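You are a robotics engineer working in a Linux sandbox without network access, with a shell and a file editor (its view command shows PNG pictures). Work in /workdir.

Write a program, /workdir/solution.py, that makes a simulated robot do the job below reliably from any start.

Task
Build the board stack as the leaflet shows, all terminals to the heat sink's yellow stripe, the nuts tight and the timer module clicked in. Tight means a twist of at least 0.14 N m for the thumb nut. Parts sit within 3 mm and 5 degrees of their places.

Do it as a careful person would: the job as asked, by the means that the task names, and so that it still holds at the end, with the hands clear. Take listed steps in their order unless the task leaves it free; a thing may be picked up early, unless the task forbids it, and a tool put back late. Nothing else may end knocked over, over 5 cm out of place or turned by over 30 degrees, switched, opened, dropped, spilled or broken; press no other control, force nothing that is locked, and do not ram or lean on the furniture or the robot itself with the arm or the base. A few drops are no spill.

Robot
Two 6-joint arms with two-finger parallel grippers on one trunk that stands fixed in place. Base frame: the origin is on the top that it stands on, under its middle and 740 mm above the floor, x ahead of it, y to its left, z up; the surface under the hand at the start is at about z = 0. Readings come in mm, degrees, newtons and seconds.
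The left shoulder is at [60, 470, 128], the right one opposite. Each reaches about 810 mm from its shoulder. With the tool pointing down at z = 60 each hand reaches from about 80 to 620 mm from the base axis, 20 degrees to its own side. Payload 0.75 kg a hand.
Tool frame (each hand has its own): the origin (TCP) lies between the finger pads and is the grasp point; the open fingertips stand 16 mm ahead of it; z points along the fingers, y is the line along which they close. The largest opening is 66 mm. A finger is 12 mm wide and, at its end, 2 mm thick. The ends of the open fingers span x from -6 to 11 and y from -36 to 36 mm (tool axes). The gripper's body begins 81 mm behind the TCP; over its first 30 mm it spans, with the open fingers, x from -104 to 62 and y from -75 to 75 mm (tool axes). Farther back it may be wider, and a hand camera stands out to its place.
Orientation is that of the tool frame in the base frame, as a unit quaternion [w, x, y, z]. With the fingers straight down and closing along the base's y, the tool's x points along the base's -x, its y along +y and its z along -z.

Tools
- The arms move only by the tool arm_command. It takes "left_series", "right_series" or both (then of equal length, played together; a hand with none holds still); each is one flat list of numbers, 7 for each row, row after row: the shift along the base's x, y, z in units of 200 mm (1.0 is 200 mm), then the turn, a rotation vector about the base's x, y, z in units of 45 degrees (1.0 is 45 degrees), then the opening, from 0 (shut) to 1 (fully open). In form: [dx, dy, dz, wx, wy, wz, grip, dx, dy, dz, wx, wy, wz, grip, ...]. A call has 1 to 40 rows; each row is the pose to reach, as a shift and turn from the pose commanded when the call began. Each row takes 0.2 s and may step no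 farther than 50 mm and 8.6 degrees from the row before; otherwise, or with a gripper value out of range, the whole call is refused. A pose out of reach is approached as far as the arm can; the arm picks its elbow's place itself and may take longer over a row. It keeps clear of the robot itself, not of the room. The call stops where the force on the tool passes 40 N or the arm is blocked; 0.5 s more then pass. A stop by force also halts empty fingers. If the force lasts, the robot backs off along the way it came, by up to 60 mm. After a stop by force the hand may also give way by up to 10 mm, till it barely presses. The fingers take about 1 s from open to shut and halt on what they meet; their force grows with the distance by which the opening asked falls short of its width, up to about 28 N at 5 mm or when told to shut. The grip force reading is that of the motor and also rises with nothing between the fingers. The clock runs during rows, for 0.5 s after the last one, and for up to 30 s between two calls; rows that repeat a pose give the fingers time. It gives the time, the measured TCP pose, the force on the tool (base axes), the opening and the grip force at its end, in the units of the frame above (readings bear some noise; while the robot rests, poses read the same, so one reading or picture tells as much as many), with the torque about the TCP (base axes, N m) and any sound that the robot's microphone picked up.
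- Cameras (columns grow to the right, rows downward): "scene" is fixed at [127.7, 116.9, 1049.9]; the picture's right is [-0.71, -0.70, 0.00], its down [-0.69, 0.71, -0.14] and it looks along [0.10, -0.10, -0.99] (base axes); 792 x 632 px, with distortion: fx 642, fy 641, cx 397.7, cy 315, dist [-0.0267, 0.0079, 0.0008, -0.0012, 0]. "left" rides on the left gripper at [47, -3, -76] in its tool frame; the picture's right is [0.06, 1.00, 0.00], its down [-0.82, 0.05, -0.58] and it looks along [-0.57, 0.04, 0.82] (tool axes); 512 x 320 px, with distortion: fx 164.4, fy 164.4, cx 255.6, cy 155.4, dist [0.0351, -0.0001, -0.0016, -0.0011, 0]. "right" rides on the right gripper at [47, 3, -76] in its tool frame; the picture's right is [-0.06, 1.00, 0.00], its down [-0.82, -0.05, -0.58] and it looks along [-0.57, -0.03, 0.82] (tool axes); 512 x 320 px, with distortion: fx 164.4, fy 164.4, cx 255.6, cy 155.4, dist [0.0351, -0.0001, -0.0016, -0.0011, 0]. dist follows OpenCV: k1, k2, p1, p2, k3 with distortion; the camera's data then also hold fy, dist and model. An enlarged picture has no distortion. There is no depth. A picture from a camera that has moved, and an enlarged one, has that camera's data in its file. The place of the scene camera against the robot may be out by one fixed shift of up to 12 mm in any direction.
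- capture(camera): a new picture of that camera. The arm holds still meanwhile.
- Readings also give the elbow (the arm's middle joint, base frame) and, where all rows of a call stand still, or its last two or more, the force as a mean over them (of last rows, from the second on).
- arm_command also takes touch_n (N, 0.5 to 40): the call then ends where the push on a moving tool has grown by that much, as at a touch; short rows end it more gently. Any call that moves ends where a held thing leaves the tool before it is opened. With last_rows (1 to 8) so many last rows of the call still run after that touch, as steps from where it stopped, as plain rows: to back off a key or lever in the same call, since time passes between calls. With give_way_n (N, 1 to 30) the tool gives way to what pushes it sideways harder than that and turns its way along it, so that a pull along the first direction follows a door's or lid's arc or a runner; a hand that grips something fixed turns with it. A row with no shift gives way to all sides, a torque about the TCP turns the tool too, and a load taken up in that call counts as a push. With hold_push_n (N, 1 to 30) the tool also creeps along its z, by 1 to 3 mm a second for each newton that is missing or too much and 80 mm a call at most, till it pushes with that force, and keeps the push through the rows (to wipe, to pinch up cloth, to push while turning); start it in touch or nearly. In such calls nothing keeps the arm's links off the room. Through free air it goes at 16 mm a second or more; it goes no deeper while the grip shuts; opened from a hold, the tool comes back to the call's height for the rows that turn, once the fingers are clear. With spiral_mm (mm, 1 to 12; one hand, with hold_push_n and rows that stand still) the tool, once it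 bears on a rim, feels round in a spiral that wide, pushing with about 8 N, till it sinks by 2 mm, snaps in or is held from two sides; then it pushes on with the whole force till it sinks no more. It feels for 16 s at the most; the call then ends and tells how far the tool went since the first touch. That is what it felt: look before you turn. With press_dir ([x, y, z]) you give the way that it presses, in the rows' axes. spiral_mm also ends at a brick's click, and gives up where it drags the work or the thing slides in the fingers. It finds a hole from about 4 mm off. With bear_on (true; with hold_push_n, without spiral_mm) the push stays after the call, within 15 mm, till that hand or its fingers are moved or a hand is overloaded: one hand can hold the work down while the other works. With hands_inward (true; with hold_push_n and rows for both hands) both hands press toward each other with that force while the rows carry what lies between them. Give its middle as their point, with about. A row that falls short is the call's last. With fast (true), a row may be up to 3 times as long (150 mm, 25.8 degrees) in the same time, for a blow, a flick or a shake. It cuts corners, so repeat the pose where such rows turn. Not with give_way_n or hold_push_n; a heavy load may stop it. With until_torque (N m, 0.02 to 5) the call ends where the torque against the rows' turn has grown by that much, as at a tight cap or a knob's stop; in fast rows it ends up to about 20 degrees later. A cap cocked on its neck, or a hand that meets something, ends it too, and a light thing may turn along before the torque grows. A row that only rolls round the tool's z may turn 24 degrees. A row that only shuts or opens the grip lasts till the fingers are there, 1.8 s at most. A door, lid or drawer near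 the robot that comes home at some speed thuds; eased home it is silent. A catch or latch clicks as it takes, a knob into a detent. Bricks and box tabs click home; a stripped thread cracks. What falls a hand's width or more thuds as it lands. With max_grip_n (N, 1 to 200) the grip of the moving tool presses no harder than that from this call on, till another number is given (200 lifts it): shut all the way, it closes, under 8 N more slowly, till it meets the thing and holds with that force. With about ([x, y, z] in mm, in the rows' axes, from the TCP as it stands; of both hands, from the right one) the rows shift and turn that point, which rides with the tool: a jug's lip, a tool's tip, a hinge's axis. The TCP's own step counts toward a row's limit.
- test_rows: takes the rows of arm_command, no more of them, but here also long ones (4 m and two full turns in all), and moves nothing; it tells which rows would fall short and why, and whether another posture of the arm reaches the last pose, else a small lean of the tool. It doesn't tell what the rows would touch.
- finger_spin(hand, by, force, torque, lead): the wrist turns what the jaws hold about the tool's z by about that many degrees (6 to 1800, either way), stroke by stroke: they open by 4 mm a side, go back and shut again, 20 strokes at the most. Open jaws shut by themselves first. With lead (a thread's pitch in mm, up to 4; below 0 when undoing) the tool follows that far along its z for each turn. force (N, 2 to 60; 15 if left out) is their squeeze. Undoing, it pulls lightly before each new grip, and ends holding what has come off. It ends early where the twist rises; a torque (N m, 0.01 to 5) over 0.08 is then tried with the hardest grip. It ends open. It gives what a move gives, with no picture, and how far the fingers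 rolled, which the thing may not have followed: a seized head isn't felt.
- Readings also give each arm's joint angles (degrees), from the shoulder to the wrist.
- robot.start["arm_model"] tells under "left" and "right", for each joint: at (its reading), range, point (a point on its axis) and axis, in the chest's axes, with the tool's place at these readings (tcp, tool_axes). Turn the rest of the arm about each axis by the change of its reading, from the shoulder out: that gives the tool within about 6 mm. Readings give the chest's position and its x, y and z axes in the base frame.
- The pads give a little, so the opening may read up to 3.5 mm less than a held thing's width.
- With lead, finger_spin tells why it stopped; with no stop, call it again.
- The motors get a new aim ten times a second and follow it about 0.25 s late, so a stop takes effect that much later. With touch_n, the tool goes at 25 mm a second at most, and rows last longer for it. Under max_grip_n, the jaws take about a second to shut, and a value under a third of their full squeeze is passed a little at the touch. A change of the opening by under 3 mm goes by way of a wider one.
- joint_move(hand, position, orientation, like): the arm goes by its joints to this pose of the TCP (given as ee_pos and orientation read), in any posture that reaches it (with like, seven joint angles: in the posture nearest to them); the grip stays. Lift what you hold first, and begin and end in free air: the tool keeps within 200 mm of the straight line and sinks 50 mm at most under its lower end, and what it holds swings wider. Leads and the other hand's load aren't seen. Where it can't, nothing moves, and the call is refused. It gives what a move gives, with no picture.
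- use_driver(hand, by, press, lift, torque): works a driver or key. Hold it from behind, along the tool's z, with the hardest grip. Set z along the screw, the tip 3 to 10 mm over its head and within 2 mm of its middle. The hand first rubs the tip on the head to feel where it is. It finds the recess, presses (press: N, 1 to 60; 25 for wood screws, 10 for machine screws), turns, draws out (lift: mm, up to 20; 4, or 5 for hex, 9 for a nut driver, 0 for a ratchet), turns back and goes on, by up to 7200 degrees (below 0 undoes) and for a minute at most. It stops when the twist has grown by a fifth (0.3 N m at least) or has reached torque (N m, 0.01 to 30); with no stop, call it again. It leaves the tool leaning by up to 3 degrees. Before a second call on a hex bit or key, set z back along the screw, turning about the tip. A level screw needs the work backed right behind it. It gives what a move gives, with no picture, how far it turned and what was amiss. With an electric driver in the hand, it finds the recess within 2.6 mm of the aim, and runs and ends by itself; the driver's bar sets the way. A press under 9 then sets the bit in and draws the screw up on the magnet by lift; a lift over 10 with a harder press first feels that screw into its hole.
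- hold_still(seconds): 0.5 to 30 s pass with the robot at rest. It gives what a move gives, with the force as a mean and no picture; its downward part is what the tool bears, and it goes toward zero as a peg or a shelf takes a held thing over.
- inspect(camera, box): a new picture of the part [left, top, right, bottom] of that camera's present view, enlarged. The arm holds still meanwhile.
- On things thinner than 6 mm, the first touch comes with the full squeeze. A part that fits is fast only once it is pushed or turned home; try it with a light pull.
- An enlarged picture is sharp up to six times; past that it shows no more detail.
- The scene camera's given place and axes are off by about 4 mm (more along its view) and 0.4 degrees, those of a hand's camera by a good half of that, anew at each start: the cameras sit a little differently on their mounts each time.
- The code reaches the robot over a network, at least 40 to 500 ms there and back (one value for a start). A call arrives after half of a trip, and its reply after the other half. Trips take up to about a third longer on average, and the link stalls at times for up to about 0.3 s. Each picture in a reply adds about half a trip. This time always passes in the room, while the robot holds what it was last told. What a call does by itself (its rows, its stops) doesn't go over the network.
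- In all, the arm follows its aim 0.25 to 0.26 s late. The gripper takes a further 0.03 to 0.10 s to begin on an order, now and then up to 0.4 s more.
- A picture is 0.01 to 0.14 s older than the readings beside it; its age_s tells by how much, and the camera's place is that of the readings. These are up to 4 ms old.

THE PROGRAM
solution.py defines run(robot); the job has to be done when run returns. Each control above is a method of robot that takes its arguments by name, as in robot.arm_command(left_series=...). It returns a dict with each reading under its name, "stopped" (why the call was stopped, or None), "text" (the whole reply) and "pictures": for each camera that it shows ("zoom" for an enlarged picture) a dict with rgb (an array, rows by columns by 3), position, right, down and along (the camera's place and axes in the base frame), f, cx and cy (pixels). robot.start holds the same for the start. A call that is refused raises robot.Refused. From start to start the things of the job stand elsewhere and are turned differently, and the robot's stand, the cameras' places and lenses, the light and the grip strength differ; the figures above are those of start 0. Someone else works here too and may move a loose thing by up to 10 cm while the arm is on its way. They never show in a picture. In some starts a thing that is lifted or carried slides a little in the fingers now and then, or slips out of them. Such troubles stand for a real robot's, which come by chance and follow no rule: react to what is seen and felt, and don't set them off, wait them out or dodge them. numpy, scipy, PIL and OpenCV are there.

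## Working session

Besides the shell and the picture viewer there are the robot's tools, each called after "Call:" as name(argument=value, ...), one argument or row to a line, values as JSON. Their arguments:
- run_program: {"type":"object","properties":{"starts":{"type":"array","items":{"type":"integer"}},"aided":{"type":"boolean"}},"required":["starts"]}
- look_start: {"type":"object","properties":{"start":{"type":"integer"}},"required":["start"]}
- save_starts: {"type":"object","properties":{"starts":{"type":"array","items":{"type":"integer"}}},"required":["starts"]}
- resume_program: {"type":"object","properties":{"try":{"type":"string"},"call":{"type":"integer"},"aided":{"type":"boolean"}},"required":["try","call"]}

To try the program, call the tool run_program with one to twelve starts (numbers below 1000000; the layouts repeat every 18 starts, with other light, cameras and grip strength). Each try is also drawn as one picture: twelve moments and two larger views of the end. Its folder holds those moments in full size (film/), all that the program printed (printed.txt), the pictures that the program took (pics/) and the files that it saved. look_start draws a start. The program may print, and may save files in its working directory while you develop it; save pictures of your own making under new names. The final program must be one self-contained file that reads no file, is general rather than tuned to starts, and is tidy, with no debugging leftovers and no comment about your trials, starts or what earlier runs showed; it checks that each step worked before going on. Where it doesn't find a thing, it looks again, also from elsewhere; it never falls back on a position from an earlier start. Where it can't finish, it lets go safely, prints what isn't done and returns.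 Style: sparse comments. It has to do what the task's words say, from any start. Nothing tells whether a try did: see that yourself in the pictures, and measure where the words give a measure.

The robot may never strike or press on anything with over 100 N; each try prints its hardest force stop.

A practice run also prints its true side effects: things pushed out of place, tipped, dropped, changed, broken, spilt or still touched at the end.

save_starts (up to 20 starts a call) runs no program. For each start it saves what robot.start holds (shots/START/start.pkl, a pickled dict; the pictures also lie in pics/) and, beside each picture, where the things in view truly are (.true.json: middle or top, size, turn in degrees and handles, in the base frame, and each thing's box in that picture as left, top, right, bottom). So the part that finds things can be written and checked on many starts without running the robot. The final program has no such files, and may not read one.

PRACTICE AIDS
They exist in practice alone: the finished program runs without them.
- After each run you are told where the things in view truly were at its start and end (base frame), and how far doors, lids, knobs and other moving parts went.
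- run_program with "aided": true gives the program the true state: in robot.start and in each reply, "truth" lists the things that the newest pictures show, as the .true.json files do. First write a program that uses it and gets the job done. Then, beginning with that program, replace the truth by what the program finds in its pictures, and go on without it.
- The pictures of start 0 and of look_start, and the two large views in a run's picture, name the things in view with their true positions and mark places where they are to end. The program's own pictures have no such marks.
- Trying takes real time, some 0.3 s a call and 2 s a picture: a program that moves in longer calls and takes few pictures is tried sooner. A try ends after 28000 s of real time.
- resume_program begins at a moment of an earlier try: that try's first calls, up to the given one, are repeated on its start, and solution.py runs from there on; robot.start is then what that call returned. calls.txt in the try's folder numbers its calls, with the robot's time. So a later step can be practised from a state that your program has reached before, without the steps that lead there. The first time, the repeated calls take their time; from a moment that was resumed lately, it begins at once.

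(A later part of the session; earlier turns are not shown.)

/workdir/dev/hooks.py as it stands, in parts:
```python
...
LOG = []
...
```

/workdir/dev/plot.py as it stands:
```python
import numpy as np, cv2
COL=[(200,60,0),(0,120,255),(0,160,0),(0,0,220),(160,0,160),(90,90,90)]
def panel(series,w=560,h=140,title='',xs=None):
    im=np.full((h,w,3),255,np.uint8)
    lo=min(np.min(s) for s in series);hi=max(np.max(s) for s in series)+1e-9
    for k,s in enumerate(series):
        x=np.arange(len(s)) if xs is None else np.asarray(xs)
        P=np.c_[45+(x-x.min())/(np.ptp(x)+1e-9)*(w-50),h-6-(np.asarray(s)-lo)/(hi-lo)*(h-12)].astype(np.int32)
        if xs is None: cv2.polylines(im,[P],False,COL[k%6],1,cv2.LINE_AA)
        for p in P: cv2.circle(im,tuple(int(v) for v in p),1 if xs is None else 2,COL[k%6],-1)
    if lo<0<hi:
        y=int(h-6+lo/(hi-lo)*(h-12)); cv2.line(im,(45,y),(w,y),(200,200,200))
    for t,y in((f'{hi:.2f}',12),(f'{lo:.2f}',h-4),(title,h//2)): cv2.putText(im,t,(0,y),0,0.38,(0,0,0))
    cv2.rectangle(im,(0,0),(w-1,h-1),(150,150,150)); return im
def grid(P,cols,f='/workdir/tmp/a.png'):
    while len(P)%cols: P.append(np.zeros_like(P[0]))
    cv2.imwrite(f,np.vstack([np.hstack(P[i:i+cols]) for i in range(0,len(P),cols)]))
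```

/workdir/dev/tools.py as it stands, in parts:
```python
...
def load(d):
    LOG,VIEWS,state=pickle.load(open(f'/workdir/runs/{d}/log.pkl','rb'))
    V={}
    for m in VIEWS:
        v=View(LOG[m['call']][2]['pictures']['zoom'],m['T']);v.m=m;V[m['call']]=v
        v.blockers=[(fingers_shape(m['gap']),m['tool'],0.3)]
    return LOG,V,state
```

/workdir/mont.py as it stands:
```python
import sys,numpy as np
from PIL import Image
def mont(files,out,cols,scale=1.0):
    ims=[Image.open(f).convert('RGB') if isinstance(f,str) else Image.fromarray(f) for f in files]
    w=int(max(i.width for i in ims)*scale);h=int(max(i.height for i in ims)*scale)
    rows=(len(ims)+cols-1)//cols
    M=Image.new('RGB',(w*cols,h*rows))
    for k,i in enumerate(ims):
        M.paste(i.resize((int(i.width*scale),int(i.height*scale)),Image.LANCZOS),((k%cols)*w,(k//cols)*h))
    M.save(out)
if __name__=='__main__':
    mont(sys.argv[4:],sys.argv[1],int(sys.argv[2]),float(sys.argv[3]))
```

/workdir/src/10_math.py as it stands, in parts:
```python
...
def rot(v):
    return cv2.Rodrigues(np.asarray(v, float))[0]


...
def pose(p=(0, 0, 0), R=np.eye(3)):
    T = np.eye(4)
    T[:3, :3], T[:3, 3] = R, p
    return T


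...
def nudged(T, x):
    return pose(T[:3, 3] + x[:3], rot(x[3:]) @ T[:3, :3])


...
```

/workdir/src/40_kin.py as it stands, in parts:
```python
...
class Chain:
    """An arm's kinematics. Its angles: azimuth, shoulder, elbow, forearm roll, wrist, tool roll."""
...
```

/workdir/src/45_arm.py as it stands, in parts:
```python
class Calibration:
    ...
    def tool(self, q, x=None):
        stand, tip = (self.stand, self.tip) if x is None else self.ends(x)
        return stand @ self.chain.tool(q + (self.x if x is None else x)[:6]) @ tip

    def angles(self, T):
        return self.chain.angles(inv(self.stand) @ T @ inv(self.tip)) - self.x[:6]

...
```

```bash
cd /workdir; grep -v -e ' move ' -e ' saw' runs/017_start1/say.txt | cut -c1-170
```

```text
   0.0 c0 STEP 11 thumb nut (-63, 22, 93.60000000000001)
   0.0 c0   plan thumb nut [334. -47.   9.] left 7.84  leans 0 0 [273.  98. 109.]
 432.9 c2   fit_part thumb nut 0.94 99 [333.3 -46.7   7.5] yaw -0.0 tilt 0.1 TRUTH thumb nut [340.0, -41.0, 7.0] yaw -38.0 tilt 0
 432.9 c2   plan thumb nut [333. -47.   8.] left 7.43  leans 0 0 [273.  98. 109.]
 437.3 c4   settle [ 0.91  1.01  2.84 -0.2   0.04  0.11] elbow 26
 437.3 c5   refit thumb nut 0.97 101 [-0.22 -0.16  0.03  0.01  0.01 -0.  ] TRUTH thumb nut [340.0, -41.0, 7.0] yaw -38.0 tilt 0
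 439.2 c6   glide [ 1.04  0.24 -3.05  0.2   0.13  0.04] F [-2.1, 5.1, 4.6] gap 33.60
 446.3 c9   settle [-0.75 -0.46 -1.88  0.04  0.12  0.03] elbow 29
 447.5 c10   grip 0.00 -> 18.50 33.30
 449.1 c11   glide [-0.87  2.45 -9.91  1.14  0.64  0.07] F [4.3, -7.4, -0.8] gap 18.50
 455.2 c13   refit thumb nut 1.00 93 [-0.08  1.23 -0.21 -0.23  0.1   0.01] TRUTH thumb nut [283.0, 107.0, 140.0] yaw 137.0 tilt 1
 455.2 c13   refit thumb nut 1.00 93 [-0.06  1.22 -0.36 -2.15  0.22  0.06] TRUTH thumb nut [283.0, 107.0, 140.0] yaw 137.0 tilt 1
 455.2 c13   refit thumb nut 0.97 91 [-0.09  1.14  0.11  1.86  0.02 -0.08] TRUTH thumb nut [283.0, 107.0, 140.0] yaw 137.0 tilt 1
 455.2 c13   held [-0.77  0.18 13.33] tilt 0.28
 455.2 c14   pinpoint [ 0.18  0.8  -0.    0.    0.    0.  ]
 463.1 c17   settle [-0.19  1.97 -0.27  0.13  0.29  0.2 ] elbow 79
 464.5 c18   glide [-0.59 -0.46  2.24  0.02 -0.11 -0.02] F [-1.6, 2.5, 14.8] gap 18.60
 467.9 c19   roll [273.39  96.54 112.16] Tz 0.03 gap 18.50 TRUTH thumb nut [281.0, 103.0, 99.0] yaw -167.0 tilt 0
 467.9 c20   refit thumb nut 0.97 91 [ 0.52 -0.36  0.37 -0.17  0.12 -0.01] TRUTH thumb nut [281.0, 103.0, 99.0] yaw -167.0 tilt 0
 467.9 c20   refit thumb nut 0.94 88 [ 0.45 -0.33  0.11 -1.21 -1.29  0.06] TRUTH thumb nut [281.0, 103.0, 99.0] yaw -167.0 tilt 0
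 467.9 c20   refit thumb nut 0.95 91 [ 0.71 -0.49  0.9   0.99  1.75 -0.05] TRUTH thumb nut [281.0, 103.0, 99.0] yaw -167.0 tilt 0
 467.9 c20   held [-0.14  0.19 12.97] tilt 0.45
 469.2 c21   grip 30.50 -> 29.70 0.10
 470.4 c22   glide [-0.07 -0.28 -3.42  0.25  0.25 -0.25] F [0.1, 0.0, -4.1] gap 30.10
 470.4 c23   refit thumb nut 0.96 100 [ 0.2  -0.84  0.19 -0.65  0.02  0.  ] TRUTH thumb nut [281.0, 102.0, 99.0] yaw -168.0 tilt 0
 470.4 c23   confirmed [ 0.2  -0.84  6.19 -0.65  0.02  0.  ]
 472.8 c25   refit thumb nut 1.00 98 [ 0.42 -0.46  0.52 -0.23 -0.83  0.01] TRUTH thumb nut [281.0, 102.0, 99.0] yaw -168.0 tilt 0
 472.8 c25   refit thumb nut 0.99 88 [-0.08 -0.94  2.29 -0.87 -0.07 -0.  ] TRUTH thumb nut [281.0, 102.0, 99.0] yaw -168.0 tilt 0
 472.8 c25   refit thumb nut 0.99 84 [-0.4  -1.15  4.54 -0.64  0.39 -0.  ] TRUTH thumb nut [281.0, 102.0, 99.0] yaw -168.0 tilt 0
 472.8 c25   confirmed [ 0.42 -0.46  6.52 -0.23 -0.83  0.01]
 475.6 c26   settle [ 0.77  0.22  0.82 -0.02 -0.12 -0.14] elbow 78
 477.0 c27   glide [-0.64 -0.28 -0.82 -0.34  0.04 -0.03] F [1.4, -0.8, 2.5] gap 34.30
 487.4 c28   roll [272.41  96.59 105.91] Tz 0.02 gap 18.90 TRUTH thumb nut [279.0, 103.0, 98.0] yaw -90.0 tilt 0
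 488.4 c29   grip 30.00 -> 29.70 0.10
 495.6 c32   settle [ 1.66  0.11 -0.67 -0.04 -0.08 -0.16] elbow 80
 506.2 c33   roll [272.48  96.2  109.15] Tz 0.02 gap 19.20 TRUTH thumb nut [281.0, 104.0, 98.0] yaw -53.0 tilt 0
 507.2 c34   grip 30.00 -> 30.60 0.10
 512.0 c36   settle [ 0.37 -0.18  0.31 -0.08  0.02 -0.01] elbow 80
 522.2 c37   roll [272.79  96.98 109.18] Tz 0.01 gap 19.00 TRUTH thumb nut [280.0, 104.0, 97.0] yaw 17.0 tilt 0
 532.8 c38   roll [272.91  97.69 110.79] Tz 0.04 gap 18.80 TRUTH thumb nut [280.0, 104.0, 96.0] yaw 84.0 tilt 1
 543.1 c39   roll [272.9   97.59 110.28] Tz 0.03 gap 19.30 TRUTH thumb nut [280.0, 104.0, 95.0] yaw 132.0 tilt 0
 554.0 c40   roll [273.39  97.99 110.19] Tz 0.06 gap 19.20 TRUTH thumb nut [280.0, 104.0, 94.0] yaw 176.0 tilt 0
 563.6 c41 STOPPED arm_command stopped in row 40 (left hand): the held thing left the tool; the commanded pose is now the measured one
 563.6 c41   roll [276.46 100.78 110.61] Tz -0.02 gap 18.10 TRUTH thumb nut [279.0, 103.0, 94.0] yaw 110.0 tilt 0
 563.6 c41 TROUBLE Trouble('the fingers lost the thumb nut')
 564.6 c42   grip 30.10 -> 29.70 0.20
 565.8 c43   glide [-0.68  2.44 -1.77  0.57  0.44  0.08] F [-0.1, 0.0, -3.8] gap 29.70
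 566.9 c45   refit thumb nut 0.99 103 [-0.19  0.46 -3.74  0.08 -0.42  0.  ] TRUTH thumb nut [279.0, 103.0, 94.0] yaw 110.0 tilt 0
 566.9 c45   refit thumb nut 0.97 100 [-0.43  0.19 -1.53 -0.33 -0.45 -0.  ] TRUTH thumb nut [279.0, 103.0, 94.0] yaw 110.0 tilt 0
 566.9 c45   refit thumb nut 0.99 91 [-0.6  -0.02  0.84 -0.6  -0.65  0.  ] TRUTH thumb nut [279.0, 103.0, 94.0] yaw 110.0 tilt 0
 566.9 c45   confirmed [-0.19  0.46  2.26  0.08 -0.42  0.  ]
 569.8 c46   settle [ 0.99  1.01 -0.86  0.19 -0.04  0.22] elbow 78
 571.2 c47   glide [-0.81  0.73 -0.89  0.16  0.36 -0.17] F [0.7, -0.8, 2.1] gap 33.60
 572.5 c48   grip 30.00 -> 29.90 0.00
 579.7 c51   settle [-0.89  1.72 -0.76  0.24  0.14 -0.06] elbow 81
 582.6 c52 STOPPED arm_command stopped in row 10 (left hand): the held thing left the tool; the commanded pose is now the measured one
 582.6 c52   roll [276.56 105.66 110.59] Tz -0.05 gap 17.40 TRUTH thumb nut [281.0, 102.0, 94.0] yaw 108.0 tilt 0
 582.6 c52 TROUBLE Trouble('the fingers lost the thumb nut')
 583.4 c53   grip 29.40 -> 29.40 0.10
 584.6 c54   glide [-2.3  -1.66 -4.71 -0.02  0.55  2.19] F [0.8, 0.5, -3.6] gap 29.40
 586.4 c56   refit thumb nut 1.00 95 [ 0.8  -0.5  -3.62  0.33 -0.21 -0.  ] TRUTH thumb nut [281.0, 102.0, 94.0] yaw 108.0 tilt 0
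 586.4 c56   refit thumb nut 0.99 92 [ 0.58 -0.72 -1.35  0.25 -0.08 -0.  ] TRUTH thumb nut [281.0, 102.0, 94.0] yaw 108.0 tilt 0
 586.4 c56   refit thumb nut 1.00 88 [ 0.36 -1.02  0.79 -0.13 -0.08  0.  ] TRUTH thumb nut [281.0, 102.0, 94.0] yaw 108.0 tilt 0
 586.4 c56   confirmed [ 0.8  -0.5   2.38  0.33 -0.21 -0.  ]
 589.1 c57   settle [-1.87 -0.74 -0.78  0.13  0.03  1.6 ] elbow 78
 590.5 c58   glide [-1.07 -0.62  0.33  0.3   0.27  0.62] F [0.3, -1.2, 1.9] gap 34.40
 591.5 c59   grip 30.00 -> 30.40 0.00
 598.7 c62   settle [ 1.18 -0.34 -0.29 -0.08  0.02 -0.01] elbow 80
 610.3 c63 STOPPED arm_command stopped in row 40 (left hand): the held thing left the tool; the commanded pose is now the measured one
 610.3 c63   roll [275.83  99.28 110.78] Tz 0.04 gap 18.20 TRUTH thumb nut [279.0, 103.0, 94.0] yaw 106.0 tilt 0
 610.3 c63 TROUBLE Trouble('the fingers lost the thumb nut')
 611.3 c64   grip 30.20 -> 30.50 0.00
 612.5 c65   glide [ 0.02  0.02 -3.6   0.52  0.27  0.07] F [0.7, -0.7, -3.7] gap 30.50
 613.7 c67   refit thumb nut 1.00 91 [-0.65  0.19 -3.82  0.2  -0.58 -0.  ] TRUTH thumb nut [279.0, 103.0, 94.0] yaw 106.0 tilt 0
 613.7 c67   refit thumb nut 1.00 87 [-0.89 -0.01 -1.48  0.18 -0.31 -0.  ] TRUTH thumb nut [279.0, 103.0, 94.0] yaw 106.0 tilt 0
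 613.7 c67   refit thumb nut 0.99 82 [-1.23 -0.27  0.7  -0.06  0.15  0.  ] TRUTH thumb nut [279.0, 103.0, 94.0] yaw 106.0 tilt 0
 613.7 c67   confirmed [-0.65  0.19  2.18  0.2  -0.58 -0.  ]
 616.5 c68   settle [ 0.15  1.39 -1.17  0.25  0.11  0.11] elbow 78
 617.9 c69   glide [-0.26  0.57  1.88 -0.41 -0.11  0.19] F [1.0, -1.5, 3.1] gap 34.50
 618.7 c70   grip 30.00 -> 30.50 0.10
 623.4 c72   settle [-0.25  0.67  1.1  -0.19 -0.03 -0.02] elbow 81
 629.0 c73 STOPPED arm_command stopped in row 20 (left hand): the held thing left the tool; the commanded pose is now the measured one
 629.0 c73   roll [279.03 107.23 112.23] Tz -0.03 gap 17.50 TRUTH thumb nut [279.0, 102.0, 94.0] yaw 104.0 tilt 0
 629.0 c73 TROUBLE Trouble('the fingers lost the thumb nut')
 629.8 c74   grip 29.50 -> 29.70 0.10
 631.0 c75   glide [-1.59 -2.69 -4.62  0.19  0.27 -0.01] F [-0.3, -0.1, -3.8] gap 29.70
 632.8 c77   refit thumb nut 0.97 90 [-0.7  -0.19 -3.41  0.31 -0.77  0.  ] TRUTH thumb nut [279.0, 102.0, 94.0] yaw 104.0 tilt 0
 632.8 c77   refit thumb nut 1.00 84 [-0.9  -0.38 -1.06  0.2  -0.75 -0.  ] TRUTH thumb nut [279.0, 102.0, 94.0] yaw 104.0 tilt 0
 632.8 c77   refit thumb nut 1.00 81 [-1.25 -0.68  0.95 -0.09 -0.42  0.  ] TRUTH thumb nut [279.0, 102.0, 94.0] yaw 104.0 tilt 0
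 632.8 c77   confirmed [-0.9  -0.38  1.94  0.2  -0.75 -0.  ]
 635.5 c78   settle [-1.97 -0.66  0.89 -0.01  0.11  0.22] elbow 78
 636.9 c79   glide [ 0.32  0.76 -1.27  0.3   0.28  0.2 ] F [-0.1, -1.3, 2.2] gap 33.80
 638.2 c80   grip 30.00 -> 29.30 0.00
 643.0 c82   settle [-0.08 -0.77  0.81 -0.15 -0.14 -0.16] elbow 80
 653.9 c83   roll [272.64  95.15 112.49] Tz 0.09 gap 19.00 TRUTH thumb nut [281.0, 103.0, 94.0] yaw 102.0 tilt 0
 654.9 c84   grip 30.00 -> 30.00 0.00
 659.6 c86   settle [ 0.32 -0.17  1.31 -0.15 -0.14 -0.01] elbow 80
 670.4 c87   roll [272.24  95.96 112.39] Tz 0.12 gap 19.60 TRUTH thumb nut [280.0, 103.0, 94.0] yaw 98.0 tilt 0
 673.0 c89   grip 0.00 -> 18.50 33.00
 679.5 c96   twist 0.27 [-0.06, 0.07, 0.27, 0.22, 0.14, 0.13, 0.34, 0.36, 0.01] 32.80 18.50
 680.5 c97   grip 38.60 -> 38.30 0.10
 681.6 c98   glide [-0.19 -0.1  -3.01  0.23  0.05  0.03] F [0.7, -1.1, -3.4] gap 38.30
 681.6 c99   refit thumb nut 1.00 88 [ 0.   -0.77  0.71 -0.33  0.11 -0.  ] TRUTH thumb nut [281.0, 102.0, 94.0] yaw 95.0 tilt 0
 681.6 c99   confirmed [ 0.   -0.77  0.71 -0.33  0.11 -0.  ]
 681.6 c99 DONE 11 thumb nut
 681.6 c99 STEP 12 thumb nut (-63, -22, 93.60000000000001)
 681.6 c99   plan thumb nut [ 394. -157.    9.] right 11.44 stopover leans 0 0 [100. -24.  22.]
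 687.4 c102   fit_part thumb nut 0.95 99 [ 392.7 -156.4    6.3] yaw -0.0 tilt 0.1 TRUTH thumb nut [399.0, -152.0, 7.0] yaw 44.0 tilt 0
 687.4 c102   plan thumb nut [ 393. -156.    6.] right 10.88 stopover leans 0 0 [100. -24.  22.]
 692.2 c104   settle [ 0.13  2.25  2.14 -0.02 -0.08 -0.1 ] elbow 73
 692.2 c105   refit thumb nut 1.00 104 [-0.73 -0.9   0.18 -0.01  0.01 -0.  ] TRUTH thumb nut [399.0, -152.0, 7.0] yaw 44.0 tilt 0
 694.0 c106   glide [ 0.02 -0.56  0.01 -0.06 -0.01  0.31] F [1.3, 1.2, 2.1] gap 34.10
 695.0 c107   grip 0.00 -> 18.90 32.50
 696.6 c108   glide [ 0.57 -1.26 -4.85 -0.42  0.5  -0.34] F [0.3, 0.0, -3.1] gap 18.90
 699.8 c110   refit thumb nut 0.97 92 [-0.24 -0.12 -0.27  0.27  0.02 -0.  ] TRUTH thumb nut [107.0, -18.0, 36.0] yaw 13.0 tilt 1
 699.8 c110   refit thumb nut 0.94 89 [-0.21 -0.13 -0.51 -0.26  2.01  0.13] TRUTH thumb nut [107.0, -18.0, 36.0] yaw 13.0 tilt 1
 699.8 c110   refit thumb nut 0.97 92 [-0.23 -0.13 -0.13  0.83 -1.62 -0.15] TRUTH thumb nut [107.0, -18.0, 36.0] yaw 13.0 tilt 1
 699.8 c110   held [-0.72 -0.09 15.49] tilt 0.15
 702.7 c111   settle [ 0.88 -1.5   0.39  0.09 -0.1  -0.03] elbow 80
 704.3 c112   glide [-1.55 -1.65  0.54 -0.24  0.03 -0.02] F [0.9, -2.4, 13.7] gap 18.90
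 705.3 c113   grip 32.90 -> 32.50 0.10
 706.5 c114   glide [ 2.22 -1.58 -4.33 -0.45  0.21 -0.28] F [-0.3, 0.0, -3.0] gap 32.50
 706.5 c114   plan thumb nut [ 99. -25.   7.] left 0.49  leans 0 0 [229.  98. 109.]
 712.2 c117   refit thumb nut 0.97 101 [ 0.57 -0.99 -0.69  0.01 -0.03  0.01] TRUTH thumb nut [107.0, -20.0, 7.0] yaw 13.0 tilt 0
 712.2 c117   plan thumb nut [100. -26.   6.] left 0.12  leans 0 0 [229.  98. 109.]
 716.1 c119   settle [-0.58 -0.03 -0.55  0.09 -0.04  0.1 ] elbow 67
 716.1 c120   refit thumb nut 0.98 102 [-0.09 -0.11  1.01  0.01 -0.01  0.  ] TRUTH thumb nut [107.0, -20.0, 7.0] yaw 13.0 tilt 0
 717.8 c121   glide [ 1.99 -0.62 -1.16 -0.01  0.07 -0.02] F [0.0, -0.8, 2.4] gap 34.20
 725.0 c124   settle [ 0.16  3.08 -2.1   0.71  0.01 -0.02] elbow 69
 725.0 c124 TROUBLE Trouble('the fingers did not get round the thumb nut')
 725.9 c125   grip 46.20 -> 45.90 0.00
 727.3 c126   glide [ 0.24 -0.76 -0.76  0.05  0.    0.16] F [0.1, 0.3, -2.6] gap 45.90
 727.3 c126   plan thumb nut [ 108. -228.    9.] right 11.67 stopover leans 0 0 [100.  72.  22.]
 733.4 c129   fit_part thumb nut 0.95 99 [ 107.6 -228.2    6.2] yaw -0.0 tilt 0.1 TRUTH thumb nut [115.0, -223.0, 7.0] yaw 24.0 tilt 0
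 733.4 c129   plan thumb nut [ 108. -228.    6.] right 11.38 stopover leans 0 0 [100.  72.  22.]
 738.2 c131   settle [ 1.41  0.02 -0.58 -0.01 -0.17  0.15] elbow 124
 738.2 c132   refit thumb nut 0.99 103 [ 0.73 -1.07 -0.01 -0.03 -0.03 -0.  ] TRUTH thumb nut [115.0, -223.0, 7.0] yaw 24.0 tilt 0
 739.9 c133   glide [-0.19 -1.02 -0.81 -0.03  0.03 -0.24] F [0.5, 0.4, 3.0] gap 34.00
 744.7 c135   settle [-0.07 -0.94 -0.74 -0.36  0.08  0.08] elbow 127
 745.7 c136   grip 0.00 -> 18.50 32.60
 747.1 c137   glide [ 1.8  -0.53  0.98  0.08 -0.19 -0.66] F [0.1, 1.5, -4.4] gap 18.50
 747.1 c137 TROUBLE Trouble('there is no free way for the arm')
 748.3 c138   glide [ 0.36 -0.04  0.28  0.06 -0.02  0.01] F [0.2, 1.5, -3.6] gap 18.50
 749.5 c140   refit thumb nut 1.00 93 [ 0.15 -0.11 -0.22  0.07 -0.29  0.  ] TRUTH thumb nut [115.0, -224.0, 36.0] yaw 25.0 tilt 0
 749.5 c140   refit thumb nut 1.00 91 [ 0.15 -0.07 -0.48 -1.98  0.44 -0.02] TRUTH thumb nut [115.0, -224.0, 36.0] yaw 25.0 tilt 0
 749.5 c140   refit thumb nut 0.99 92 [ 0.14 -0.12 -0.04  2.   -0.65  0.03] TRUTH thumb nut [115.0, -224.0, 36.0] yaw 25.0 tilt 0
 749.5 c140   held [-0.92 -0.17 14.51] tilt 0.45
 752.3 c141   settle [-0.94  0.79  0.66  0.25  0.02 -0.18] elbow 126
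 753.9 c142   glide [ 0.6   0.28  0.82 -0.24 -0.11 -0.02] F [-1.1, -1.9, 17.0] gap 18.50
 754.9 c143   grip 32.50 -> 32.50 0.00
 756.0 c144   glide [ 1.11  1.55 -0.23 -0.14 -0.16 -0.53] F [0.6, 0.2, -5.1] gap 32.50
 756.0 c144   plan thumb nut [100. -27.   7.] left 0.40  leans 0 0 [229.  98. 109.]
 761.5 c147   refit thumb nut 0.97 101 [ 0.02  0.25 -0.36 -0.   -0.01  0.  ] TRUTH thumb nut [107.0, -20.0, 7.0] yaw 13.0 tilt 0
 761.5 c147   plan thumb nut [100. -26.   6.] left 0.12  leans 0 0 [229.  98. 109.]
 765.4 c149   settle [-1.81  0.62 -1.42 -0.18 -0.04  0.18] elbow 68
 765.4 c150   refit thumb nut 1.00 104 [ 0.11 -0.    0.6   0.    0.02 -0.01] TRUTH thumb nut [107.0, -20.0, 7.0] yaw 13.0 tilt 0
 767.1 c151   glide [-0.01  2.02 -1.2   0.13  0.15 -0.29] F [0.0, -1.1, 2.9] gap 33.80
 774.3 c154   settle [-0.66  2.53 -3.04  0.69  0.02  0.12] elbow 69
 774.3 c154 TROUBLE Trouble('the fingers did not get round the thumb nut')
 775.3 c155   grip 45.80 -> 46.10 0.10
 776.6 c156   glide [-1.34 -0.98 -3.13  0.1  -0.15  0.15] F [0.5, -0.2, -3.6] gap 46.10
 776.6 c156   plan thumb nut [381. -97.   9.] right 11.68 stopover leans 0 0 [100.  72.  22.]
 783.0 c159   fit_part thumb nut 0.98 102 [377.6 -94.3   6.4] yaw -0.0 tilt 0.1 TRUTH thumb nut [384.0, -90.0, 7.0] yaw 118.0 tilt 0
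 783.0 c159   plan thumb nut [378. -94.   6.] right 11.36 stopover leans 0 0 [100.  72.  22.]
 787.7 c161   settle [ 0.88 -0.95  0.34  0.15 -0.15 -0.03] elbow 63
 787.7 c162   refit thumb nut 1.00 104 [-0.92 -0.71  0.49 -0.02  0.01 -0.01] TRUTH thumb nut [384.0, -90.0, 7.0] yaw 118.0 tilt 0
 789.4 c163   glide [-0.26 -0.07 -0.2  -0.18  0.24  0.1 ] F [0.7, 1.6, 2.4] gap 34.10
 790.4 c164   grip 0.00 -> 18.40 33.20
 792.0 c165   glide [-0.51 -0.97 -4.94 -0.63  0.53 -0.1 ] F [-0.2, 0.3, -3.4] gap 18.40
 795.6 c167   refit thumb nut 1.00 88 [ 0.06 -0.19 -0.46 -0.01  0.04 -0.  ] TRUTH thumb nut [108.0, 77.0, 36.0] yaw 148.0 tilt 1
 795.6 c167   refit thumb nut 1.00 87 [ 0.08 -0.19 -0.67 -2.1   0.63  0.02] TRUTH thumb nut [108.0, 77.0, 36.0] yaw 148.0 tilt 1
 795.6 c167   refit thumb nut 0.99 87 [ 0.07 -0.21 -0.26  1.85 -0.52  0.  ] TRUTH thumb nut [108.0, 77.0, 36.0] yaw 148.0 tilt 1
 795.6 c167   held [-0.56 -0.12 15.76] tilt 0.24
 798.4 c168   settle [ 0.05  0.44  3.47  0.23 -0.14  0.16] elbow 44
 800.1 c169   glide [-0.46 -0.28  0.71  0.17  0.14  0.17] F [-0.5, -0.4, 11.8] gap 18.40
 801.1 c170   grip 32.40 -> 32.40 0.00
 802.5 c171   glide [ 0.9  -1.14 -9.24 -0.97  0.05 -0.11] F [-0.5, 0.5, -2.6] gap 32.40
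 802.5 c171   plan thumb nut [100.  72.   7.] left 0.05  leans 0 0 [229.  98. 109.]
 808.3 c174   refit thumb nut 0.94 98 [ 1.34 -0.16 -0.76 -0.04  0.02  0.02] TRUTH thumb nut [108.0, 79.0, 7.0] yaw 149.0 tilt 0
 808.3 c174   plan thumb nut [101.  72.   6.] left 0.03  leans 0 0 [229.  98. 109.]
 812.2 c176   settle [ 0.67 -0.11  0.43  0.1  -0.14 -0.05] elbow 94
 812.2 c177   refit thumb nut 0.98 102 [-0.03  0.41  0.72  0.   -0.02 -0.  ] TRUTH thumb nut [108.0, 79.0, 7.0] yaw 149.0 tilt 0
 813.8 c178   glide [ 0.09 -1.05  0.4   0.01  0.02  0.23] F [0.1, -1.0, 2.9] gap 33.90
 821.2 c181   settle [-0.01  1.28 -0.09  0.34  0.2  -0.1 ] elbow 96
 822.2 c182   grip 0.00 -> 18.80 32.90
 823.8 c183   glide [ 0.78 -1.44 -4.37  0.41 -0.4   0.16] F [-0.2, 0.8, -4.2] gap 18.80
 829.6 c185   refit thumb nut 0.97 92 [-0.04  1.12  0.04 -0.1   0.16  0.  ] TRUTH thumb nut [237.0, 104.0, 143.0] yaw -41.0 tilt 1
 829.6 c185   refit thumb nut 0.99 93 [-0.    1.11 -0.13 -2.21  0.31  0.03] TRUTH thumb nut [237.0, 104.0, 143.0] yaw -41.0 tilt 1
 829.6 c185   refit thumb nut 0.97 92 [-0.02  1.07  0.3   1.99 -0.21 -0.08] TRUTH thumb nut [237.0, 104.0, 143.0] yaw -41.0 tilt 1
 829.6 c185   held [-2.03  0.23 14.86] tilt 0.30
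 829.6 c186   pinpoint [ 0.19 -0.24 -0.    0.    0.    0.  ]
 837.5 c189   settle [-1.33  2.14 -3.01  0.36  0.14 -0.02] elbow 84
 838.7 c190   glide [-1.1   0.43  2.43 -0.22  0.12 -0.07] F [-2.2, 0.1, 14.0] gap 18.20
 842.0 c191   roll [230.28  94.68 113.88] Tz 0.01 gap 18.10 TRUTH thumb nut [237.0, 102.0, 99.0] yaw 13.0 tilt 0
 842.0 c192   refit thumb nut 1.00 84 [ 0.39 -0.29  0.18  0.42 -0.18  0.02] TRUTH thumb nut [237.0, 102.0, 99.0] yaw 12.0 tilt 0
 842.0 c192   refit thumb nut 0.98 82 [ 0.27 -0.17 -0.26 -0.91 -1.77 -0.02] TRUTH thumb nut [237.0, 102.0, 99.0] yaw 12.0 tilt 0
 842.0 c192   refit thumb nut 1.00 84 [ 0.46 -0.35  0.47  1.46  1.37  0.01] TRUTH thumb nut [237.0, 102.0, 99.0] yaw 12.0 tilt 0
 842.0 c192   held [-1.54  0.21 14.69] tilt 0.32
 843.3 c193   grip 30.10 -> 29.80 0.00
 844.5 c194   glide [ 0.55 -0.3  -3.02  0.51  0.26  0.02] F [0.0, -1.2, -3.3] gap 30.30
 844.5 c195   refit thumb nut 0.99 103 [ 0.04 -1.02 -0.09 -0.34 -0.26  0.  ] TRUTH thumb nut [236.0, 102.0, 99.0] yaw 12.0 tilt 0
 844.5 c195   confirmed [ 0.04 -1.02  5.91 -0.34 -0.26  0.  ]
 847.1 c197   refit thumb nut 0.99 89 [ 0.08 -0.87 -0.05 -0.08 -0.09 -0.  ] TRUTH thumb nut [236.0, 102.0, 99.0] yaw 12.0 tilt 0
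 847.1 c197   refit thumb nut 0.95 83 [-0.24 -1.14  2.16 -0.33  0.42  0.  ] TRUTH thumb nut [236.0, 102.0, 99.0] yaw 12.0 tilt 0
 847.1 c197   refit thumb nut 0.96 81 [-0.53 -1.41  4.37 -0.53  0.61  0.  ] TRUTH thumb nut [236.0, 102.0, 99.0] yaw 12.0 tilt 0
 847.1 c197   confirmed [ 0.08 -0.87  5.95 -0.08 -0.09 -0.  ]
 849.9 c198   settle [-0.21 -1.84  1.99 -0.33 -0.16  0.06] elbow 83
 851.3 c199   glide [ 0.77 -0.43 -0.58 -0.2  -0.17  0.03] F [0.6, -0.7, 3.2] gap 34.30
 861.8 c200   roll [229.89  97.38 106.16] Tz 0.00 gap 18.80 TRUTH thumb nut [237.0, 104.0, 98.0] yaw 62.0 tilt 0
 862.8 c201   grip 30.00 -> 29.90 0.10
 870.0 c204   settle [ 0.28 -0.92 -0.39 -0.13 -0.03  0.03] elbow 85
 880.2 c205   roll [229.59  96.48 111.02] Tz 0.01 gap 19.10 TRUTH thumb nut [237.0, 104.0, 98.0] yaw 128.0 tilt 0
 890.5 c206   roll [229.37  96.29 111.2 ] Tz 0.02 gap 19.00 TRUTH thumb nut [237.0, 104.0, 97.0] yaw 175.0 tilt 0
 900.9 c207   roll [228.69  95.99 111.49] Tz 0.02 gap 19.00 TRUTH thumb nut [237.0, 104.0, 96.0] yaw -145.0 tilt 0
 911.3 c208   roll [228.78  95.89 111.59] Tz 0.04 gap 19.30 TRUTH thumb nut [237.0, 103.0, 95.0] yaw -108.0 tilt 0
 922.3 c209   roll [228.48  95.69 111.47] Tz 0.11 gap 18.90 TRUTH thumb nut [237.0, 103.0, 94.0] yaw -59.0 tilt 0
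 924.9 c211   grip 0.00 -> 18.50 33.20
 931.5 c218   twist 0.25 [0.01, -0.02, 0.16, 0.24, 0.22, 0.3, 0.29, 0.3, 0.04] 32.90 18.80
 932.4 c219   grip 38.00 -> 37.70 0.00
 933.6 c220   glide [ 0.93  0.19 -1.56  0.28 -0.07  0.06] F [-1.3, 0.2, -4.1] gap 37.70
 933.6 c221   refit thumb nut 0.97 101 [0.16 0.86 0.4  0.51 0.22 0.  ] TRUTH thumb nut [237.0, 104.0, 94.0] yaw -83.0 tilt 0
 933.6 c221   confirmed [0.16 0.86 0.4  0.51 0.22 0.  ]
 933.6 c221 DONE 12 thumb nut
```

```bash
cd /workdir; cat > tmp/dyn.py <<'E'
import sys; sys.path.insert(0,'/workdir/dev')
from tools import *
def sagq(q):
    u,f=np.sin([q[1],q[1]+q[2]]); return np.radians([0,.37*u+.85*f,.55*f,0,0,0])
def calls(LOG,hand,e=None):
    start=LOG[0][2]; ch=Chain(start,hand)
    def meas(r):
        w,x,y,z=r[hand+'_orientation'];return ch.angles(pose(r[hand+'_ee_pos'],Rotation.from_quat([x,y,z,w]).as_matrix()))
    q=meas(start);C=ch.tool(q-sagq(q));out=[];t=0
    if e is not None: C=ch.tool(q);C=pose(C[:3,3]+e[:3],C[:3,:3]@rot(np.radians(e[3:])))
    for i,(n,k,r) in enumerate(LOG):
        if n=='arm_command' and hand+'_series' in k:
            rows=np.array(k[hand+'_series']).reshape(-1,7)*[200,200,200,np.pi/4,np.pi/4,np.pi/4,66]
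            d2=np.diff(rows[:,2]); shake=len(rows)>=9 and (d2[-7:-1]*d2[-6:]<0).all()
            if r['stopped']: break
            Q=np.array([ch.angles(C)]+[ch.angles(nudged(C,x[:6])) for x in rows]);Q+=[sagq(x) for x in Q]
            C=nudged(C,rows[-1,:6])
            out.append(dict(i=i,shake=shake,Q=np.degrees(Q),q0=np.degrees(q),q1=np.degrees(meas(r)),F=r[hand+'_ft_force'],gap=r[hand+'_finger_gap'],gf=r[hand+'_gripper_force'],dt=r['t']-t,fast=k.get('fast'),miss=ch.tool(meas(r))[:3,3]-ch.tool(Q[-1])[:3,3]))
            q=meas(r)
        t=r.get('t',t)
    return out
if __name__=='__main__':
    A=load('011_start1')[0];B=load('017_start1')[0]
    out=calls(A[:293]+B[1:],'left',np.array([0.17,-0.3,8.52,0.77,-0.85,-0.02]))
    for c in out:
        if c['shake']: print(c['i'],c['q1'][1:3].round(),'from',(c['q0']-c['Q'][-1])[[0,1,2,4]],'to',(c['q1']-c['Q'][-1])[[0,1,2,4]],c['miss'].round(1),round(c['dt'],1))
E
python3 tmp/dyn.py
```

```text
34 [26. 95.] from [-0.22 -0.28 -0.25  0.33] to [-0.04  0.07 -0.24  0.  ] [ 1.  -1.   0.5] 2.4
37 [28. 98.] from [ 0.14  0.03  0.12 -0.26] to [-0.    0.29 -0.31 -0.06] [ 1.5 -1.  -0.6] 2.4
42 [35. 66.] from [-0.07 -0.19 -4.    4.57] to [-0.08 -0.09  0.41 -0.06] [-1.6  1.  -1.4] 2.7
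43 [35. 66.] from [-0.46  0.63 -0.11  1.02] to [-0.05  0.09  0.13 -0.06] [-0.3  0.3 -1.4] 2.4
44 [35. 66.] from [-0.1   0.39 -0.21  0.15] to [-0.03  0.05  0.29 -0.12] [-0.5  0.7 -1.9] 2.3
55 [49. 57.] from [ 0.13 -0.57 -0.07  0.41] to [-0.16 -0.31 -0.07 -0.14] [-0.3 -1.   2.6] 2.4
58 [51. 60.] from [-0.02 -0.22  0.11 -0.  ] to [-0.05 -0.19  0.26 -0.29] [ 0.4  0.3 -0. ] 2.4
59 [51. 60.] from [ 0.07 -0.17  0.56 -0.3 ] to [ 0.06 -0.21  0.09 -0.13] [ 1.3 -0.1  1.1] 2.4
64 [32. 72.] from [-0.36  0.62 -3.84  3.52] to [ 0.08  0.27 -0.01 -0.2 ] [ 1.2 -0.1 -2.2] 2.7
65 [31. 72.] from [ 0.05  0.4  -0.23 -0.14] to [-0.02 -0.15  0.16 -0.04] [-0.2  0.7  0.2] 2.4
66 [31. 72.] from [-0.1  -0.47  0.22  0.11] to [-0.1  -0.36  0.26 -0.09] [-1.   0.5  1.3] 2.4
77 [43. 66.] from [-0.   -0.04 -0.38  0.38] to [ 0.03  0.02 -0.24  0.02] [ 0.9 -0.7  1. ] 2.4
80 [45. 68.] from [-0.01 -0.41  0.52 -0.28] to [ 0.21 -0.   -0.1  -0.13] [2.2 0.6 0.5] 2.3
81 [45. 68.] from [ 0.35 -0.1   0.14 -0.33] to [ 0.04 -0.01  0.23 -0.45] [ 0.6  0.1 -1. ] 2.4
86 [22. 83.] from [-0.06 -0.58 -4.21  4.46] to [ 0.02 -0.01 -0.14 -0.07] [ 1.  -0.5  0.8] 2.7
87 [22. 83.] from [ 0.05  0.1  -0.77  0.39] to [ 0.06 -0.02 -0.09 -0.16] [ 0.8 -0.8  0.7] 2.4
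145 [  6. 122.] from [-0.1   0.1  -0.6   0.45] to [ 0.1   0.24 -0.1  -0.13] [ 0.2 -0.8 -0.7] 2.4
148 [  9. 125.] from [-0.16  0.07 -0.24  0.25] to [-0.04  0.03 -0.03 -0.33] [-0.8 -1.2 -0.2] 2.3
153 [35. 66.] from [-0.15  0.56 -3.92  4.28] to [-0.07  0.39  0.09 -0.14] [-0.5 -0.3 -3.6] 2.7
154 [34. 66.] from [ 0.06  1.12  0.2  -0.22] to [ 0.04  0.22  0.19 -0.03] [ 0.2  0.9 -2.8] 2.4
155 [34. 66.] from [0.15 0.26 0.23 0.07] to [ 0.13 -0.04  0.26 -0.12] [ 0.9  1.2 -1. ] 2.4
166 [55. 45.] from [ 0.11 -0.07  0.07  0.37] to [ 0.05 -0.07  0.27 -0.36] [ 1.1  0.6 -0.7] 2.4
173 [19. 88.] from [-0.16 -0.72 -4.64  4.37] to [ 0.03  0.08  0.11 -0.17] [ 0.5  0.3 -1.2] 3.0
174 [19. 88.] from [-0.02  0.11 -0.34  0.32] to [-0.13  0.24 -0.21 -0.04] [ 0.5 -1.1 -0.6] 2.3
175 [19. 88.] from [-0.26  0.37 -0.55  0.15] to [-0.08 -0.28  0.    0.09] [-0.5  0.1  2. ] 2.4
276 [ -0. 126.] from [ 0.15 -0.24 -0.79  1.35] to [ 0.05 -0.18 -0.   -0.01] [ 0.2 -0.2  0.8] 2.4
283 [36. 67.] from [ 0.23  0.56 -4.25  4.49] to [ 0.03  0.8   0.09 -0.32] [ 0.6 -0.3 -7. ] 2.8
284 [34. 67.] from [ 0.02  1.63  0.64 -1.08] to [-0.01  0.29  0.73 -0.56] [-0.6  1.3 -6.1] 2.4
285 [35. 66.] from [-0.05  0.1   1.25 -0.86] to [-0.05  0.26 -0.4   0.23] [-0.2 -1.1 -0.1] 2.4
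296 [65. 27.] from [-0.22 -0.3   0.37 -0.4 ] to [ 0.09 -0.27  0.12 -0.01] [0.4 0.3 2.1] 2.5
299 [66. 29.] from [ 0.14  0.36 -0.53  0.29] to [ 0.16  0.2  -0.25  0.07] [ 1.5  0.3 -0.7] 2.4
300 [65. 30.] from [ 0.25  0.41 -0.44  0.12] to [-0.05 -0.33 -0.03  0.01] [ 0.2 -0.7  3.5] 2.3
301 [66. 30.] from [-0.16 -0.61  0.04 -0.01] to [-0.05  0.   -0.1  -0.06] [-0.3 -0.9  0.5] 2.4
307 [26. 79.] from [ 0.52 -1.25 -4.54  6.14] to [-0.07  0.01 -0.29 -0.01] [ 0.4 -1.4  1.4] 3.2
308 [26. 79.] from [-0.14 -0.15 -0.23 -0.24] to [-0.07 -0.24 -0.21  0.07] [ 0.3 -0.7  2.8] 2.3
309 [26. 80.] from [-0.09 -0.43 -0.14  0.04] to [ 0.15 -0.23  0.01  0.24] [0.2 1.1 1.7] 2.4
318 [26. 78.] from [ 0.06 -0.38 -0.46  0.68] to [ 0.1  -0.14 -0.17  0.21] [1.  0.5 1.9] 2.8
322 [27. 81.] from [-0.12  0.38  0.17 -0.09] to [-0.1   0.24 -0.1   0.04] [ 0.  -0.3 -1.4] 2.4
323 [26. 81.] from [-0.21  0.48 -0.08 -0.05] to [-0.31 -0.38  0.07 -0.04] [-1.7 -0.8  2.4] 2.3
324 [27. 81.] from [-0.52 -0.73  0.2  -0.13] to [-0.06 -0.12 -0.03 -0.15] [ 0.5 -0.5  1. ] 2.5
327 [27. 80.] from [ 0.1   0.04  0.03 -0.27] to [ 0.05  0.12 -0.37  0.03] [ 1.6 -1.   1. ] 2.4
328 [27. 81.] from [ 0.17  0.3  -0.61  0.12] to [ 0.05  0.03 -0.32 -0.01] [ 1.4 -1.   1.4] 2.4
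```

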